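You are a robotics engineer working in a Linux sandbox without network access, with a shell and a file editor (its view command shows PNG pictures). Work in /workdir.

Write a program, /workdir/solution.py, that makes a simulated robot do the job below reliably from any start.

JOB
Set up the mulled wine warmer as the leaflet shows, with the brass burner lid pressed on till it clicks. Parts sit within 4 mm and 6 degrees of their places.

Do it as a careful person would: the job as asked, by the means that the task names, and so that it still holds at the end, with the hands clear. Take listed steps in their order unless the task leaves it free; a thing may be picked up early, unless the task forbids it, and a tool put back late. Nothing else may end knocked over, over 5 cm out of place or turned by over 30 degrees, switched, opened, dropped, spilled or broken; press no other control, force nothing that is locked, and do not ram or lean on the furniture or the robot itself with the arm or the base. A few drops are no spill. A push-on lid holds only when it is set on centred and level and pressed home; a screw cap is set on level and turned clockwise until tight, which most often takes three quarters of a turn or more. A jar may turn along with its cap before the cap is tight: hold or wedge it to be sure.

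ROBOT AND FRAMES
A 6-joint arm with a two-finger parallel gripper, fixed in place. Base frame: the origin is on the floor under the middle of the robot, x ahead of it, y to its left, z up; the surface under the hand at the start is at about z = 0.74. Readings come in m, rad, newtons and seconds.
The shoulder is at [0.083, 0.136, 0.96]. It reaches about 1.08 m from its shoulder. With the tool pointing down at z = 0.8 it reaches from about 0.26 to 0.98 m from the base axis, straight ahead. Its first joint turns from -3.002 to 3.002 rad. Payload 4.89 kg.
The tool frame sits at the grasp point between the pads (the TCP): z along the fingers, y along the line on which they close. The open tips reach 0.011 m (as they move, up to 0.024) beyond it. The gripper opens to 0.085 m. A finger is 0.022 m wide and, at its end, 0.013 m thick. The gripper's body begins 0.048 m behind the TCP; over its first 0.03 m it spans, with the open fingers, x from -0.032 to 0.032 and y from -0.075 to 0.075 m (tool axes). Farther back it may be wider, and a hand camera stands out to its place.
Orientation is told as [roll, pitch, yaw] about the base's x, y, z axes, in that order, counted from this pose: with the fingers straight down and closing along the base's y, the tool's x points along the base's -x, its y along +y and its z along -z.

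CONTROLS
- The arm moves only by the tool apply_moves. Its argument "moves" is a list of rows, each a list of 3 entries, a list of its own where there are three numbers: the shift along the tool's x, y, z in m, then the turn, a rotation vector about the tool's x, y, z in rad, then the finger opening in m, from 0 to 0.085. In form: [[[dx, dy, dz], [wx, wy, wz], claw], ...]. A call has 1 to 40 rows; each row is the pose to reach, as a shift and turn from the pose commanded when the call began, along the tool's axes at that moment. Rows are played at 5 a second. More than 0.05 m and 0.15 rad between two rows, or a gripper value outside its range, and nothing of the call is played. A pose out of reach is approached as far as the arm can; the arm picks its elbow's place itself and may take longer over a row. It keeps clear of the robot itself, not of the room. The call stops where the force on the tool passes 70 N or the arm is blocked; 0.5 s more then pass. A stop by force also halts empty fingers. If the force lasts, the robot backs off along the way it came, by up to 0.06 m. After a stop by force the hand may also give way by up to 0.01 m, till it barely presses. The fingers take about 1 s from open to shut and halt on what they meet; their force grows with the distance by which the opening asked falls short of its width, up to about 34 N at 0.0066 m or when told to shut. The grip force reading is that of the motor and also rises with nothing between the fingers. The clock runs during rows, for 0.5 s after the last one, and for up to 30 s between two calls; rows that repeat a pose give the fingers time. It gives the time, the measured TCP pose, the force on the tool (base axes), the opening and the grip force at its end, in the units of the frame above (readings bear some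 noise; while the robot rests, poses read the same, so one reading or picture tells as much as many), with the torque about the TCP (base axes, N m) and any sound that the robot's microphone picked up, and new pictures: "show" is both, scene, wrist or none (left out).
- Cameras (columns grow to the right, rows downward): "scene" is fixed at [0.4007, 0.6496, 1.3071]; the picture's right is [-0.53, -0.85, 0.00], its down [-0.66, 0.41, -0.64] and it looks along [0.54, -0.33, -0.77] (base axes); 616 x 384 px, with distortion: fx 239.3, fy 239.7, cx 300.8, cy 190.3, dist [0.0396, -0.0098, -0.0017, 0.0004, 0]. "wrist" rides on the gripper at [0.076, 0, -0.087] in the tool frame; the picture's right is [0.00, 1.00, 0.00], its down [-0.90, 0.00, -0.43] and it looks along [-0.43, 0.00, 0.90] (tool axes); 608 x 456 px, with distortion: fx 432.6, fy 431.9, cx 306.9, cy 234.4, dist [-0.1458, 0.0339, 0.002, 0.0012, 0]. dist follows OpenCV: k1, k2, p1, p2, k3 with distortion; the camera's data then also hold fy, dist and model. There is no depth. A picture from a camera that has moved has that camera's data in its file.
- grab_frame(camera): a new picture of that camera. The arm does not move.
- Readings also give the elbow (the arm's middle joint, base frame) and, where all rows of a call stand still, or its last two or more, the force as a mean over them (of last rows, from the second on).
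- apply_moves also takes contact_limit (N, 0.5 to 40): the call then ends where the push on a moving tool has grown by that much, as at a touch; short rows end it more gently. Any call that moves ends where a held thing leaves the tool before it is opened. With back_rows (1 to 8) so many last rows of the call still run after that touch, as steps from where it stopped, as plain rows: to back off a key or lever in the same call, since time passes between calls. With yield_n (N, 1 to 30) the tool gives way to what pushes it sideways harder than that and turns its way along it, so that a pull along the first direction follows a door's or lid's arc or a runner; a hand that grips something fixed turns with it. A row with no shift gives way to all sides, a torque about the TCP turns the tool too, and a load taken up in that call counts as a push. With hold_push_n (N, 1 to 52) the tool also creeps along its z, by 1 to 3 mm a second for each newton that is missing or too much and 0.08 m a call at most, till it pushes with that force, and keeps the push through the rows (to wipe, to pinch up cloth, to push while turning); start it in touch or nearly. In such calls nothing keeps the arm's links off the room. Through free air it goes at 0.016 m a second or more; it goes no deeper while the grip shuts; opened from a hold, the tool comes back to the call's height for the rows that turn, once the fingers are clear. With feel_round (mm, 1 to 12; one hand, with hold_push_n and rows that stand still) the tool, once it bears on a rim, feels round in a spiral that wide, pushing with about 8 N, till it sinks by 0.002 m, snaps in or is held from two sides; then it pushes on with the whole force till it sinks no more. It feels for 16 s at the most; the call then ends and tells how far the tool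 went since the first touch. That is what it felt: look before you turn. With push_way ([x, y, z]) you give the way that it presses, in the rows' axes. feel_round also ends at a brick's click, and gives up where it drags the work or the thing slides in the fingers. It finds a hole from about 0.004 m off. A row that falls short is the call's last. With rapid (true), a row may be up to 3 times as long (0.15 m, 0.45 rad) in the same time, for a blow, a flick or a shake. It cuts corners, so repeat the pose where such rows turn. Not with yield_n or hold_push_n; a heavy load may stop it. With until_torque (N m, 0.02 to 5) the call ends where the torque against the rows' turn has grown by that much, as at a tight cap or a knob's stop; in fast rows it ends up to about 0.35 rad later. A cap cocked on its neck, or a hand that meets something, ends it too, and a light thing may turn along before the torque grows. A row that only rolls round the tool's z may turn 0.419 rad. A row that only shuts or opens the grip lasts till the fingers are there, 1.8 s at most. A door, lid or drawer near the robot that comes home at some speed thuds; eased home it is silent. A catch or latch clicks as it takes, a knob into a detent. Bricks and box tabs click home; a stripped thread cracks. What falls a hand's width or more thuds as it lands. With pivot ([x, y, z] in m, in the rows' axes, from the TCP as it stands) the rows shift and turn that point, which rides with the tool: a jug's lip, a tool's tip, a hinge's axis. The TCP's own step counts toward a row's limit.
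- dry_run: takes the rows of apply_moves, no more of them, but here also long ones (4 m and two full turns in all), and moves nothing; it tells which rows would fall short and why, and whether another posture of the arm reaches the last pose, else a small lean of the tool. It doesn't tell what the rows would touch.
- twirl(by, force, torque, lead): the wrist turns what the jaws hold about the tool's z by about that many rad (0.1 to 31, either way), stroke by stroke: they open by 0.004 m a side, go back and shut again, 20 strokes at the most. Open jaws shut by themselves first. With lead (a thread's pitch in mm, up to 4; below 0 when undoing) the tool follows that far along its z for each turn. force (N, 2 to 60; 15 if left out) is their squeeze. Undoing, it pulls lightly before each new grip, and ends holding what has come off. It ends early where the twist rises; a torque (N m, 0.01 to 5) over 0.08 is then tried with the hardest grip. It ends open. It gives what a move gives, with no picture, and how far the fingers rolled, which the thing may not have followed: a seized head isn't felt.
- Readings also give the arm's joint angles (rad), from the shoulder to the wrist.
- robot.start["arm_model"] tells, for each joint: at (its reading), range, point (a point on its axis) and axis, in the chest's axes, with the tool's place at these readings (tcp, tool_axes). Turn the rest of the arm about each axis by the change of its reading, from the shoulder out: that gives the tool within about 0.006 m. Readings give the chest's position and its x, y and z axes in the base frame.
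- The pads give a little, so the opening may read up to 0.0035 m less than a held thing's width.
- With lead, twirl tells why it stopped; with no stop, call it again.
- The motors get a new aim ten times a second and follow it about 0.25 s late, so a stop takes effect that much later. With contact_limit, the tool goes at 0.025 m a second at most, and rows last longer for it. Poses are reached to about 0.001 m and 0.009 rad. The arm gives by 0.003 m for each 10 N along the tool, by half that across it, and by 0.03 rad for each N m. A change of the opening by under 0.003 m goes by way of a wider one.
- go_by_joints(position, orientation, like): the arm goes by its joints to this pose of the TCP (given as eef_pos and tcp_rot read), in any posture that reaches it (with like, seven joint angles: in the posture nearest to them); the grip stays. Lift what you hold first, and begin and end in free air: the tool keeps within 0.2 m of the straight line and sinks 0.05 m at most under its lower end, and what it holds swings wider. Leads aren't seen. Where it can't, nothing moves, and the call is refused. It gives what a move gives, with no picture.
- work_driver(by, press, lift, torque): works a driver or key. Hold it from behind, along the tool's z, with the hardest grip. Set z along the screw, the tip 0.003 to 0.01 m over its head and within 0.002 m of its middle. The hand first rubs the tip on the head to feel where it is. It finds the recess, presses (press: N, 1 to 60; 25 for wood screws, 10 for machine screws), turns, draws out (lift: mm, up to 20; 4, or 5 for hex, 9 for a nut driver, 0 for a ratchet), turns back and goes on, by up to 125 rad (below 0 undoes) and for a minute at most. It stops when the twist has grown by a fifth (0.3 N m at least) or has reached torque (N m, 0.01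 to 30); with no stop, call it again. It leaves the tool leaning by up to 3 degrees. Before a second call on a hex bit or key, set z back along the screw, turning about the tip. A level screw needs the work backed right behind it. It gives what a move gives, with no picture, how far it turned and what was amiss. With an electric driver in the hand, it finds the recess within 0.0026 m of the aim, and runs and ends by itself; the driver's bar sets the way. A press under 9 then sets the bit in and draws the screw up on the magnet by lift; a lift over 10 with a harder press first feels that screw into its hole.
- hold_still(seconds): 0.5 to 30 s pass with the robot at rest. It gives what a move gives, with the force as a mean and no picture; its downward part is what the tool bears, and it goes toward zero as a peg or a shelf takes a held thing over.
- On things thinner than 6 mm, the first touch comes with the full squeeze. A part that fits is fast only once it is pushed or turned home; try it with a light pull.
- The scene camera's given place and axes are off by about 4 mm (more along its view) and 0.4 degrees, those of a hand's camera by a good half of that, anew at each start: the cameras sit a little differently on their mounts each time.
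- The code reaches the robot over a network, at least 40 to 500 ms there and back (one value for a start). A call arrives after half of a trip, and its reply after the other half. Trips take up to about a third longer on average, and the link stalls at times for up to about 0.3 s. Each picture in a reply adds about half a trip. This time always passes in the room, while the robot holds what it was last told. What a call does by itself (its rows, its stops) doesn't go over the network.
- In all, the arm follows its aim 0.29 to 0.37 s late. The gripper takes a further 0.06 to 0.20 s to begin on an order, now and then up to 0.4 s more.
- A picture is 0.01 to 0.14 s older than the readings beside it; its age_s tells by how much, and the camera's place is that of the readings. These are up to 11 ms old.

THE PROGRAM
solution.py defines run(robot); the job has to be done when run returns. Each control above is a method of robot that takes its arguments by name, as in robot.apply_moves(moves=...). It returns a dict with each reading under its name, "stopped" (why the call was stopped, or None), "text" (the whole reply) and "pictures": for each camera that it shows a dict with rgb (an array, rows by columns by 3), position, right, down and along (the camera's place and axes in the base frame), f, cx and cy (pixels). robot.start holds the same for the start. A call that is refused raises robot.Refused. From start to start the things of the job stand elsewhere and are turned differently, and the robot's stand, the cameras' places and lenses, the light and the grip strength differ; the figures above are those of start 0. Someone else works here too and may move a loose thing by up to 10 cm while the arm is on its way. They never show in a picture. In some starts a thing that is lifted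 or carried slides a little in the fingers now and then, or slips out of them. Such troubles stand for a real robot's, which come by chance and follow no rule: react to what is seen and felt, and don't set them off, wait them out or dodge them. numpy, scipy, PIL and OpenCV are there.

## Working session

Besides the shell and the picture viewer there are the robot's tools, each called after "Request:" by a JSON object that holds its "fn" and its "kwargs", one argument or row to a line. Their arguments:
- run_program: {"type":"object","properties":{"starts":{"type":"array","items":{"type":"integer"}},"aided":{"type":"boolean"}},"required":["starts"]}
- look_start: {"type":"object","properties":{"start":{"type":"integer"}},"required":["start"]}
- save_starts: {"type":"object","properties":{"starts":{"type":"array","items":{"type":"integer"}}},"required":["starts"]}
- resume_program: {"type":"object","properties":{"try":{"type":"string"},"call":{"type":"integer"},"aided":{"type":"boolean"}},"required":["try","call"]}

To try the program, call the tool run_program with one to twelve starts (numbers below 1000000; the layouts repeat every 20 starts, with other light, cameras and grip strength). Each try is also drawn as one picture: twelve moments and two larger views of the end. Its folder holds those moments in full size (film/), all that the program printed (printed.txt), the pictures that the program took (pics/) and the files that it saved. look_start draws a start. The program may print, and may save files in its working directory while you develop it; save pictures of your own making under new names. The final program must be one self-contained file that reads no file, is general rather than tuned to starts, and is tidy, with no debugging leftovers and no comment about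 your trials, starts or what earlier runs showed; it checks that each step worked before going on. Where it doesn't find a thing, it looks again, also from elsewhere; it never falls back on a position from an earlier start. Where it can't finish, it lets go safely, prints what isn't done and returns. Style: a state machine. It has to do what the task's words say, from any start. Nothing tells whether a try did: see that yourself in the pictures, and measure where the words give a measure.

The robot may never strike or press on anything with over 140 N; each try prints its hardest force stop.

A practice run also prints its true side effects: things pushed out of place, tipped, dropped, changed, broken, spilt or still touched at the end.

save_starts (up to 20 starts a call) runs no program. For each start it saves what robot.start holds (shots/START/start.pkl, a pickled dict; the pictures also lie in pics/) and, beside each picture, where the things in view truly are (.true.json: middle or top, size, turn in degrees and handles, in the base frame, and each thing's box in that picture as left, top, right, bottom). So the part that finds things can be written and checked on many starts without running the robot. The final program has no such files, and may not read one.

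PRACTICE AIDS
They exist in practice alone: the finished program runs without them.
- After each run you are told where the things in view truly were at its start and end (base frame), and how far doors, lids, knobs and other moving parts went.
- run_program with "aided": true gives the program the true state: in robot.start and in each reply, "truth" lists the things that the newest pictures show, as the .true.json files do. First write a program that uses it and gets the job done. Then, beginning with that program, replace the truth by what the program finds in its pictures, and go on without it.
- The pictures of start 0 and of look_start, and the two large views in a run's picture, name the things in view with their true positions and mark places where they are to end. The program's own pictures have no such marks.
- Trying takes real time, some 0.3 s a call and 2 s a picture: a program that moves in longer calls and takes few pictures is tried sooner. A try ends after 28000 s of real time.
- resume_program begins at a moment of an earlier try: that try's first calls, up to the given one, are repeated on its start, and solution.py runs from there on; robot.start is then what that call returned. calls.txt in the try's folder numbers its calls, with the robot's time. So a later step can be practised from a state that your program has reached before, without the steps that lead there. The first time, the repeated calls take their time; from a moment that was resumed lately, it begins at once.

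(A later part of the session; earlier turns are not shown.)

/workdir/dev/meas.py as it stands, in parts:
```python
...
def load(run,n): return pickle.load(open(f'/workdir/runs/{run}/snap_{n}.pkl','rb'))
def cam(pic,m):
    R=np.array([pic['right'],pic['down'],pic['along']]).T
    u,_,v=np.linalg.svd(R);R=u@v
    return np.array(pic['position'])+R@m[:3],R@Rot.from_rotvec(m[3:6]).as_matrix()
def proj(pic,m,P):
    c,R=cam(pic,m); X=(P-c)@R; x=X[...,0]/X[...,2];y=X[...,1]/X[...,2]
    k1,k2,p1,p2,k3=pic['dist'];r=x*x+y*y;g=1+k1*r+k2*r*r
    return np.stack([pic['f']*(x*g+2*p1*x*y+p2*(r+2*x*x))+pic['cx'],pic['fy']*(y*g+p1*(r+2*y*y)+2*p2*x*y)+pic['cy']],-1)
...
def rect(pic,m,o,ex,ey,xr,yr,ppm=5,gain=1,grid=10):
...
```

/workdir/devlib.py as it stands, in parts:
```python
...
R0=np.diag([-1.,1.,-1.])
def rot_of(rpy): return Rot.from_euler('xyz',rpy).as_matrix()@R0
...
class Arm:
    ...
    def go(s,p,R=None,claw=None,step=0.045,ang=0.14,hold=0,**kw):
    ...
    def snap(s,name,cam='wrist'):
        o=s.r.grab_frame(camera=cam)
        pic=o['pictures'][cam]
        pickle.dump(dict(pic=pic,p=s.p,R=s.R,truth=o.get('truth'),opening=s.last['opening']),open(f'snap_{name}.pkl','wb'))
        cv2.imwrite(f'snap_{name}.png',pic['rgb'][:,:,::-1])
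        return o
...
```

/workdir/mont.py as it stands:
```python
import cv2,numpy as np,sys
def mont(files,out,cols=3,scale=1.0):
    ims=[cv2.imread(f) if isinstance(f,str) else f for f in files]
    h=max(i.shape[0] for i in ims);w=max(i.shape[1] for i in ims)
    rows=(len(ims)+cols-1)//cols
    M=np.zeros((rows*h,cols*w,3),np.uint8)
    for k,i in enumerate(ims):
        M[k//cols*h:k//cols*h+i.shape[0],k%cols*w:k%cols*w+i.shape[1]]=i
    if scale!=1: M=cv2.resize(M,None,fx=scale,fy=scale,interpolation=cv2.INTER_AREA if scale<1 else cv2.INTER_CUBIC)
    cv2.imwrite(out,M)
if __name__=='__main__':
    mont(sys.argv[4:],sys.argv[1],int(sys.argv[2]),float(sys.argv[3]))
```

View /tmp/a.png

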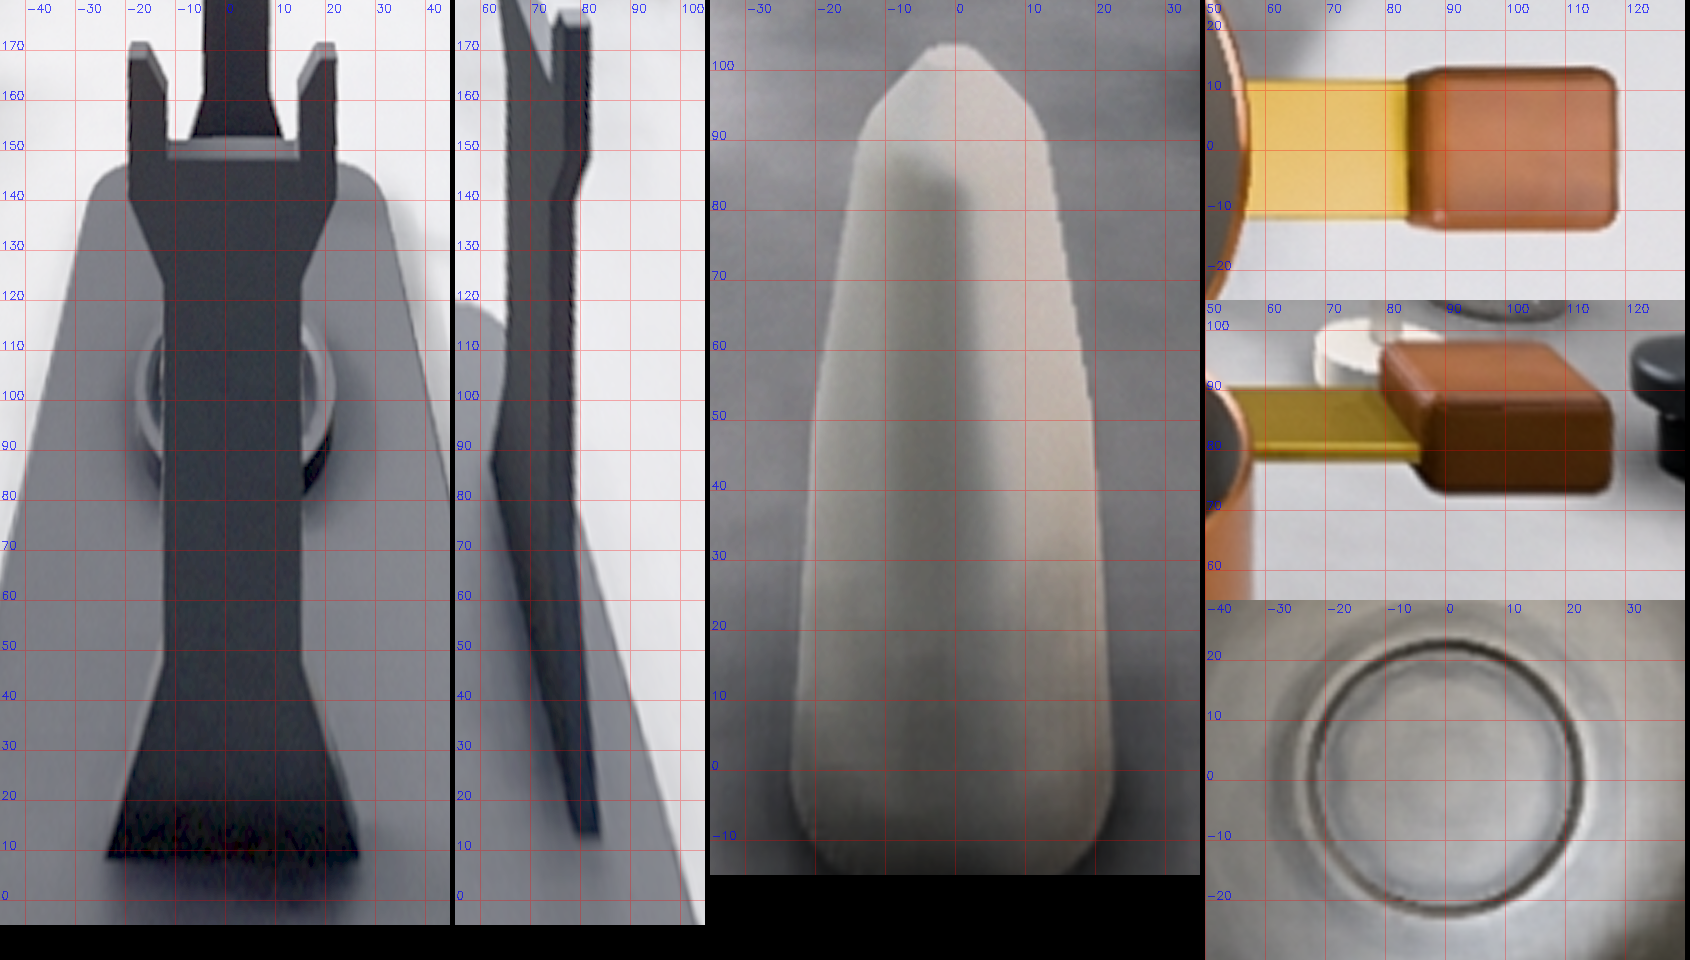

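```bash
cd /workdir; cat > ex3.py <<'E'
def run(robot):
    a=Arm(robot)
    T={t['name']:t for t in robot.start['truth']}
    s=np.array(T['iron warmer stand']['centre'])
    k=0
    for yaw,z,dx,pitch in ((0,1.0,0,0),(0,1.1,0,0),(1.5,1.0,0,0),(2.8,1.0,0,0),(-1.5,1.0,0,0),(-1.5,.95,0.02,0),(0,1.0,-0.1,.4),(0,1.0,0.1,-.3)):
        R=rot_of([0,pitch,yaw])
        if yaw==-1.5 and z==1.0: a.go(a.p,R0)
        p=np.array([s[0],s[1],z])+np.array([np.cos(yaw),np.sin(yaw),0])*(-0.02-dx)
        a.go(p,R,hold=2); print(p,yaw,a.last['eef_pos'],a.last['tcp_rot']); a.snap(f'cal{k}');k+=1
    sc=robot.start['pictures']['scene']
    c=np.array(sc['position']); al=np.array(sc['along']); az=np.arctan2(al[1],al[0])
    p=c+np.array([np.cos(az)*.27,np.sin(az)*.27,-.24])
    for nm,yaw,cl in (('a85',az,.085),('a60',az,.06),('a35',az,.035),('a0',az,0),('b0',az+np.pi/2,0.0),('b85',az+np.pi/2,0.085)):
        a.go(p,rot_of([0,0,yaw]),cl,hold=8); a.snap(nm,'scene'); a.snap('w'+nm); print(nm,a.last['opening'],a.last['grip_force'])
E
cat devlib.py ex3.py > solution.py
```

```text
(no output)
```

Request:
{"fn": "run_program", "kwargs": {
  "starts": [0],
  "aided": true
}}

```text
start 0: the program ran to its end; ended at 47 s after 35 calls; force stops 0; side effects: none; picture: runs/005_start0/film.png
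truly, at the start (base frame, m): iron warmer stand middle [0.527, 0.148, 0.825], turned 91.0 degrees; fuel cup middle [0.633, -0.074, 0.757], turned 119.0 degrees; copper kettle middle [0.571, 0.544, 0.784], turned 140.0 degrees; spice basket middle [0.543, 0.0, 0.769], turned 68.0 degrees; sugar cradle middle [0.69, -0.226, 0.748], turned -43.0 degrees; sugar loaf middle [0.713, 0.119, 0.791], turned -86.0 degrees; brass burner lid middle [0.399, 0.03, 0.751], turned 148.0 degrees
truly, at the end (base frame, m): iron warmer stand middle [0.527, 0.148, 0.825], turned 91.0 degrees; fuel cup middle [0.633, -0.074, 0.757], turned 119.0 degrees; copper kettle middle [0.571, 0.544, 0.784], turned 140.0 degrees; spice basket middle [0.543, 0.0, 0.769], turned 68.0 degrees; sugar cradle middle [0.69, -0.226, 0.748], turned -43.0 degrees; sugar loaf middle [0.713, 0.119, 0.791], turned -86.0 degrees; brass burner lid middle [0.399, 0.03, 0.751], turned 148.0 degrees; plunger middle [0.585, 0.795, 0.789], turned -90.0 degrees; palm knob middle [0.495, 0.8, 0.757], turned 0.0 degrees
[0.507 0.148 1.   ] 0 [0.5075, 0.1479, 0.9992] [0.0, 0.0, 0.0]
[0.507 0.148 1.1  ] 0 [0.5062, 0.1483, 1.0998] [0.0, 0.0, 0.0]
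[0.52558526 0.1280501  1.        ] 1.5 [0.5258, 0.1279, 1.0006] [-0.002, 0.005, 1.498]
[0.54584445 0.14130024 1.        ] 2.8 [0.5462, 0.1415, 0.9998] [0.0, -0.003, 2.799]
[0.52558526 0.1679499  1.        ] -1.5 [0.5258, 0.1678, 1.0] [0.0, 0.0, -1.498]
[0.52417051 0.1878998  0.95      ] -1.5 [0.524, 0.1889, 0.9497] [-0.004, -0.002, -1.505]
[0.607 0.148 1.   ] 0 [0.6074, 0.1469, 0.9999] [0.002, 0.4, 0.004]
[0.407 0.148 1.   ] 0 [0.4065, 0.1489, 0.9999] [0.002, -0.302, 0.002]
a85 0.0852 0.1
a60 0.0605 0.0
a35 0.0352 0.1
a0 0.0 25.2
b0 0.0 25.4
b85 0.0848 0.1
```

```bash
cd /workdir/dev; cat > m3.py <<'E'
from meas import *
run='005_start0';ims=[]
for n in ('a85','a60','a35','b0'):
    d=load(run,n);R=d['R']
    if n[0]=='a': ims.append(rect(d['pic'],np.zeros(6),d['p'],R[:,1],-R[:,2],(-90,90),(-30,190),2,1.6,20))
    else: ims.append(rect(d['pic'],np.zeros(6),d['p'],R[:,0],-R[:,2],(-60,130),(-30,190),2,1.6,20))
raw=[load(run,n)['pic']['rgb'][:,100:480,::-1] for n in ('a85','a0','b0')]+[cv2.resize(load(run,'wa0')['pic']['rgb'][:,:,::-1],(380,285))]
mont(ims+raw,'/tmp/a.png',4,1.2)
E
python3 m3.py
```

```text
(no output)
```

View /tmp/a.png

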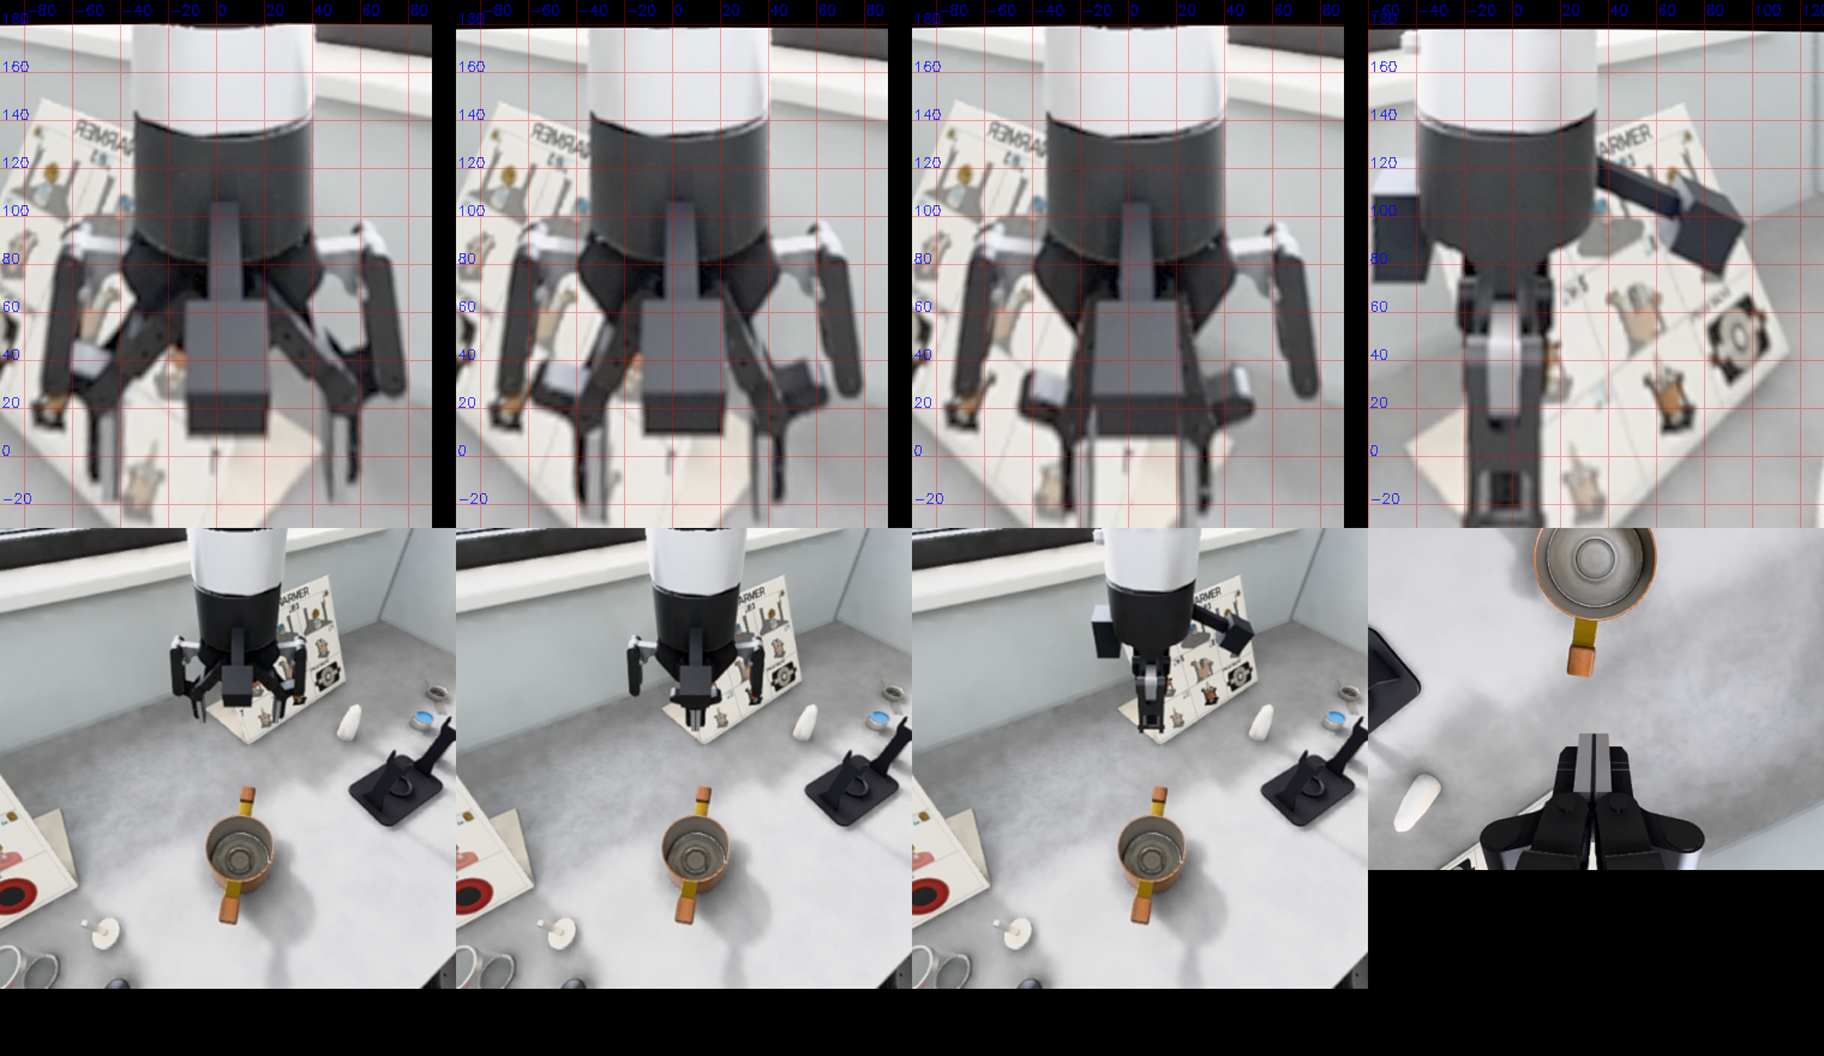

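View /workdir/runs/005_start0/film.png

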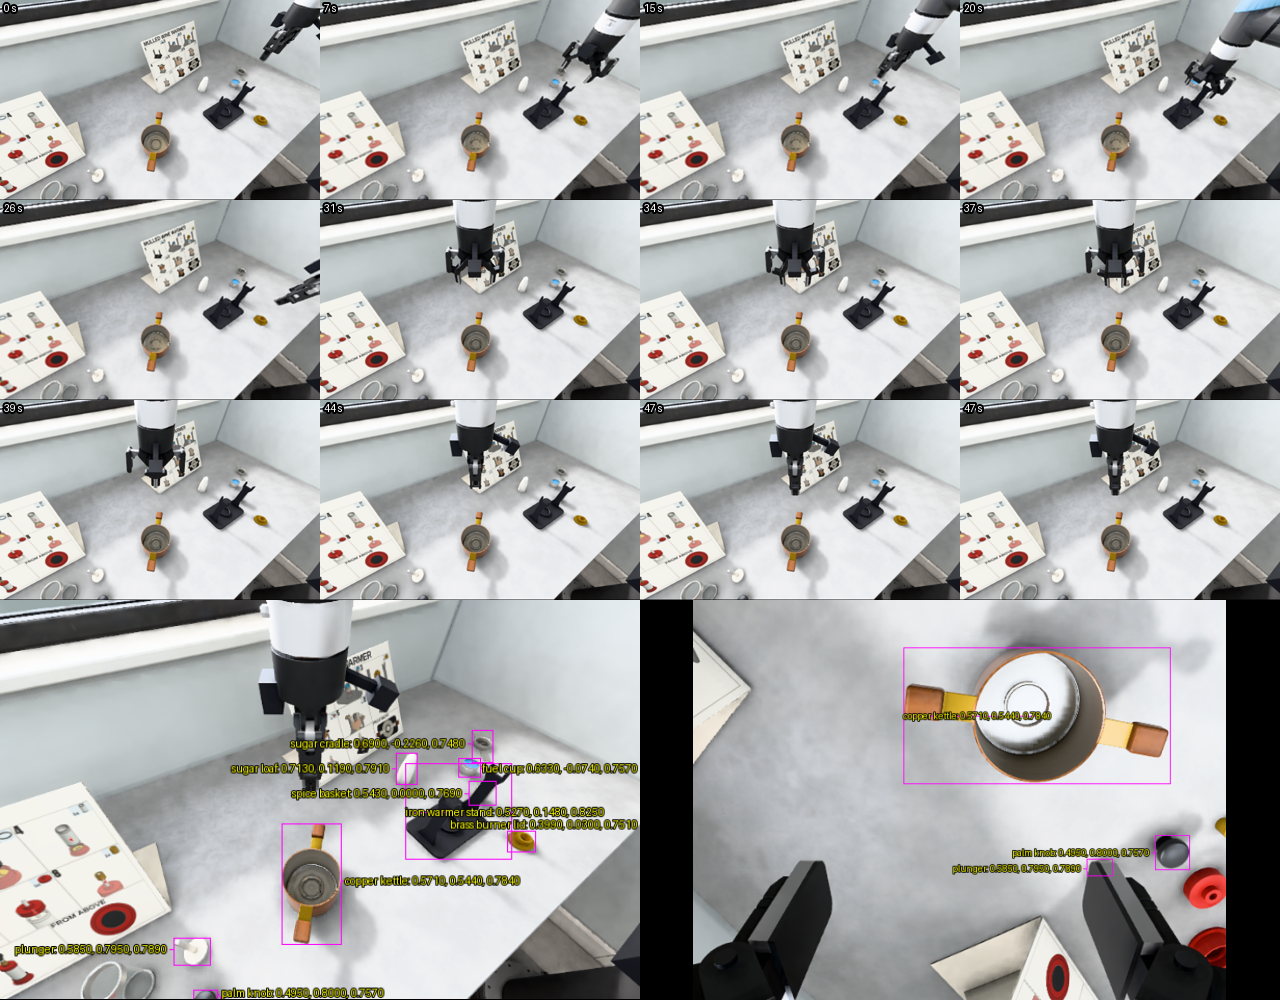

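```bash
cd /workdir/dev; cat > m4.py <<'E'
from meas import *
import json
ims=[]
for s in range(20):
    d=pickle.load(open(f'../shots/{s}/start.pkl','rb'));pic=d['pictures']['scene']
    xs=np.arange(1.5,-.5,-1/190);ys=np.arange(.9,-1.3,-1/170*.895)
    P=np.stack(np.broadcast_arrays(xs[:,None],ys[None],.74),-1)
    u=proj(pic,np.zeros(6),P).astype(np.float32);c,R=cam(pic,np.zeros(6));X=(P-c)@R
    u[(X[...,2]<0)|(np.hypot(X[...,0],X[...,1])>1.9*X[...,2])]=-9
    im=cv2.remap(pic['rgb'][:,:,::-1],u[...,0],u[...,1],cv2.INTER_LINEAR)
    f=lambda x,y:(int((.9-y)*190),int((1.5-x)*190))
    for r in (.05,.5,1.):cv2.circle(im,f(0,0),int(r*190),(0,0,255))
    cv2.circle(im,f(*d['eef_pos'][:2]),4,(0,255,0),-1);cv2.circle(im,f(*c[:2]),4,(255,0,255),-1)
    cv2.putText(im,str(s),(5,20),0,.7,(0,255,255),2);ims.append(im)
mont(ims,'/tmp/a.png',5,.9)
E
python3 m4.py
```

```text
(no output)
```

View /tmp/a.png

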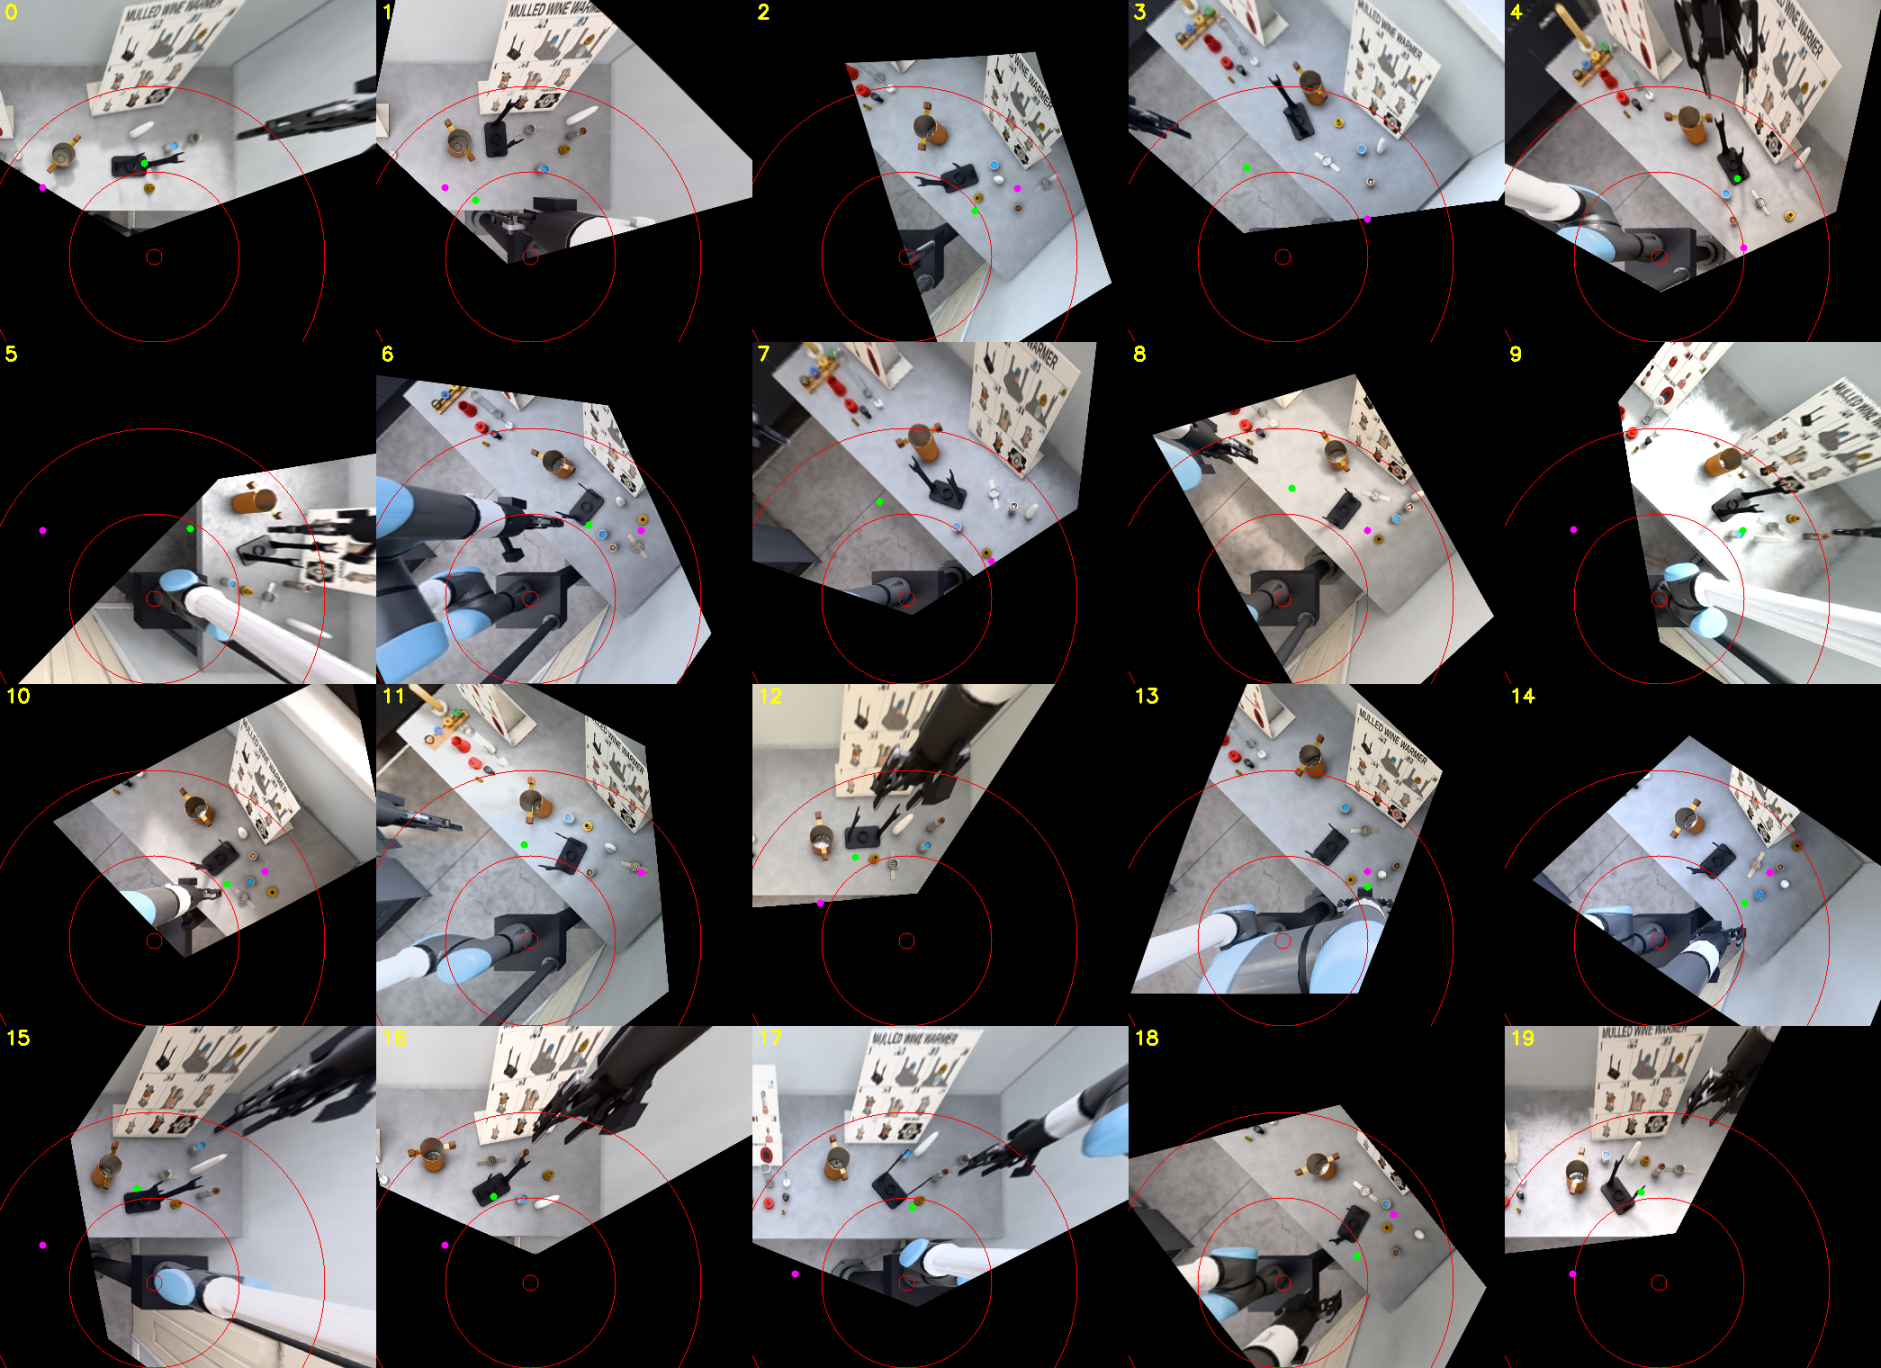

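```bash
cd /workdir; cat > ex4.py <<'E'
def wrap(a,p=2*np.pi): return (a+p/2)%p-p/2
def run(robot):
    a=Arm(robot);T={}
    def upd(o):
        for t in o.get('truth') or []: T[t['name'].split()[-1]]=t
    upd(robot.start)
    def snap(n): upd(a.snap(n))
    def say(n): 
        l=a.last;print(n,l['time'],l['eef_pos'],l['tcp_rot'],'F',l['ft_force'],l['ft_torque'],'op',l['opening'],l['grip_force'],l['stopped'],{k:v for k,v in l.items() if k not in robot.start and 'allow' not in k})
    def Y(y): return rot_of([0,0,y])
    def fine(p,R):
        a.go(p,R,hold=1)
        for i in range(3):
            e=a.p-p;w=Rot.from_matrix(a.R@R.T).as_rotvec();print('   err',(e*1e3).round(1),(w*1e3).round(0))
            if abs(e).max()<3e-4 and abs(w).max()<.002: break
            a.go(p,R,hold=1)
    def az(p): return np.arctan2(p[1],p[0])
    def near(y,ref,per): return ref+wrap(y-ref,per)
    def pick(n,h,w,yawf=None,off=None):
        a.go([*a.p[:2],1.03])
        c=np.array(T[n]['centre']);yaw=yawf() if yawf else az(c)
        a.go([c[0],c[1],1.03],Y(yaw),.085);a.go([c[0],c[1],.74+h+.12],hold=1);snap(n+'_hi')
        c=np.array(T[n]['centre']);yaw=yawf() if yawf else az(c)
        if off: c=c+off(yaw)
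        a.go([c[0],c[1],.74+h+.05],Y(yaw),w,hold=2);snap(n+'_lo')
        fine(np.array([c[0],c[1],.74+h]),Y(yaw));snap(n+'_at')
        a.go(a.p,claw=0.);say('grip')
        a.go(a.p+[0,0,.03],hold=2);say('lift');snap(n+'_lift');print(T[n])
        a.go([*a.p[:2],1.03],hold=2);say('up')
    def put(n,z,yaw,w,xy,press=False):
        a.go([*xy,1.03],Y(yaw),hold=2);say('over');snap(n+'_over');print(T[n])
        fine(np.array([*xy,z+.025]),Y(yaw));snap(n+'_pre');print(T[n])
        a.go([*xy,z-.004],Y(yaw),step=.003,contact_limit=5);say('down')
        print('   z err',a.p[2]-z)
        if press:
            a.last=robot.apply_moves(moves=[[[0,0,0],[0,0,0],0.]]*15,hold_push_n=45);print(a.last['text']);say('press')
        snap(n+'_set');print(T[n])
        a.go(a.p,claw=w,hold=2);say('open')
        a.go(a.p+[0,0,.07],hold=1);snap(n+'_done');print(T[n])
    s=np.array(T['stand']['centre'])[:2];sy=np.radians(T['stand']['yaw'])
    yd=near(sy+np.pi/4,az(s),np.pi/2);yl=near(sy,az(s),np.pi)
    pick('cup',.035,.07);put('cup',.75+.035,yd,.062,s)
    pick('lid',.036,.055);put('lid',.75+.034-.007+.036,yd,.045,np.array(T['cup']['centre'][:2]),True)
    off=lambda y:.059*np.array([-np.sin(y),np.cos(y),0])
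    pick('kettle',.073,.035,lambda:near(np.radians(T['kettle']['yaw']),az(T['kettle']['centre']),np.pi),off)
    put('kettle',.74+.072+.073,yl,.03,s+off(yl)[:2])
    pick('basket',.064,.06);put('basket',.74+.074+.064,yl,.052,np.array(T['kettle']['centre'][:2]))
    pick('cradle',.023,.075,lambda:near(np.radians(T['cradle']['yaw']),az(T['cradle']['centre']),np.pi));put('cradle',.74+.153+.023,yl,.068,np.array(T['kettle']['centre'][:2]))
    pick('loaf',.072,.07);put('loaf',.74+.156+.072,yl,.065,np.array(T['cradle']['centre'][:2]))
E
cat devlib.py ex4.py > solution.py
```

```text
(no output)
```

Request:
{"fn": "run_program", "kwargs": {
  "starts": [12],
  "aided": true
}}

```text
start 12: the program ran to its end; ended at 198 s after 163 calls; force stops 0; side effects: none; picture: runs/006_start12/film.png
truly, at the start (base frame, m): iron warmer stand middle [0.596, 0.26, 0.825], turned -87.0 degrees; fuel cup middle [0.532, -0.082, 0.757], turned -64.0 degrees; copper kettle middle [0.55, 0.494, 0.784], turned 9.0 degrees; spice basket middle [0.646, -0.128, 0.769], turned -76.0 degrees; sugar cradle middle [0.44, 0.084, 0.748], turned -179.0 degrees; sugar loaf middle [0.636, 0.064, 0.791], turned 166.0 degrees; brass burner lid middle [0.472, 0.193, 0.751], turned 39.0 degrees
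truly, at the end (base frame, m): iron warmer stand middle [0.596, 0.26, 0.825], turned -87.0 degrees; fuel cup middle [0.597, 0.26, 0.767], turned -9.0 degrees; copper kettle middle [0.596, 0.26, 0.857], turned 94.0 degrees; spice basket middle [0.598, 0.261, 0.846], turned 28.0 degrees; sugar cradle middle [0.596, 0.261, 0.902], turned -87.0 degrees; sugar loaf middle [0.596, 0.261, 0.947], turned -107.0 degrees; leaflet middle [0.93, 0.202, 0.873], turned -88.0 degrees
, -0.02] op 0.0683 0.1 None {'mean force': [0.08, 0.04, -0.14]}
{'name': 'sugar cradle', 'centre': [0.596, 0.261, 0.902], 'size': [0.171, 0.055, 0.017], 'yaw': -87.0, 'tilt': 0, 'foot_top_z': [0.893, 0.91]}
   err [ 3.1 -1.   1.5] [-4. -0. -0.]
   err [-0.6 -0.2 -0.1] [-4. -0. -0.]
   err [-0.5 -0.3 -0.1] [ 5. -1.  8.]
grip 180.0 [0.6354, 0.0637, 0.812] [0.0, 0.0, 0.1] F [-0.4, 0.3, -0.1] [-0.01, -0.03, 0.03] op 0.0393 38.1 None {'mean force': [0.07, 0.12, 0.1]}
lift 181.3 [0.6359, 0.0638, 0.8421] [0.0, 0.0, 0.1] F [0.6, -0.5, -1.2] [-0.01, -0.03, -0.03] op 0.0393 37.7 None {'mean force': [-0.29, -0.11, -1.03]}
{'name': 'sugar loaf', 'centre': [0.636, 0.064, 0.821], 'size': [0.046, 0.046, 0.102], 'yaw': 166.0, 'tilt': 0, 'foot_top_z': [0.77, 0.872]}
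up 183.6 [0.6351, 0.066, 1.0304] [0.0, 0.0, 0.1] F [-0.1, -0.3, -1.6] [-0.02, 0.01, 0.03] op 0.0393 37.7 None {'mean force': [-0.34, -0.17, -0.95]}
over 186.9 [0.598, 0.261, 1.0286] [0.004, 0.002, 1.62] F [0.0, -0.5, -1.9] [0.0, -0.01, 0.0] op 0.0393 37.7 None {'mean force': [0.07, 0.49, -1.29]}
{'name': 'sugar loaf', 'centre': [0.598, 0.261, 1.008], 'size': [0.046, 0.046, 0.102], 'yaw': -107.0, 'tilt': 0, 'foot_top_z': [0.956, 1.059]}
   err [-0.7 -0.5 -0.4] [-2. -2.  4.]
   err [ 0.3 -1.3  0.4] [ 7.  0. -5.]
   err [ 0.1 -0.1  0. ] [-2. -0.  3.]
{'name': 'sugar loaf', 'centre': [0.595, 0.261, 0.972], 'size': [0.046, 0.046, 0.102], 'yaw': -106.0, 'tilt': 0, 'foot_top_z': [0.921, 1.023]}
STOP stopped in row 10: the force on the tool changed by as much as was asked; the commanded pose now lies on the row's line, as far along as the tool got
down 194.6 [0.5958, 0.2608, 0.9685] [-0.002, 0.002, 1.618] F [-0.2, -0.8, 0.2] [-0.02, 0.0, -0.01] op 0.0393 37.7 stopped in row 10: the force on the tool changed by as much as was asked; the commanded pose now lies on the row's line, as far along as the tool got {'stopped in row 10': "the force on the tool changed by as much as was asked; the commanded pose now lies on the row's line, as far along as the tool got"}
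   z err 0.000500000000000056
{'name': 'sugar loaf', 'centre': [0.596, 0.261, 0.947], 'size': [0.046, 0.046, 0.102], 'yaw': -107.0, 'tilt': 0, 'foot_top_z': [0.896, 0.998]}
open 196.5 [0.5957, 0.2599, 0.9684] [-0.002, 0.002, 1.618] F [0.3, 0.6, 0.1] [0.0, -0.01, 0.01] op 0.0651 0.0 None {'mean force': [-0.17, -0.11, 0.02]}
{'name': 'sugar loaf', 'centre': [0.596, 0.261, 0.947], 'size': [0.046, 0.046, 0.102], 'yaw': -107.0, 'tilt': 0, 'foot_top_z': [0.896, 0.998]}
```

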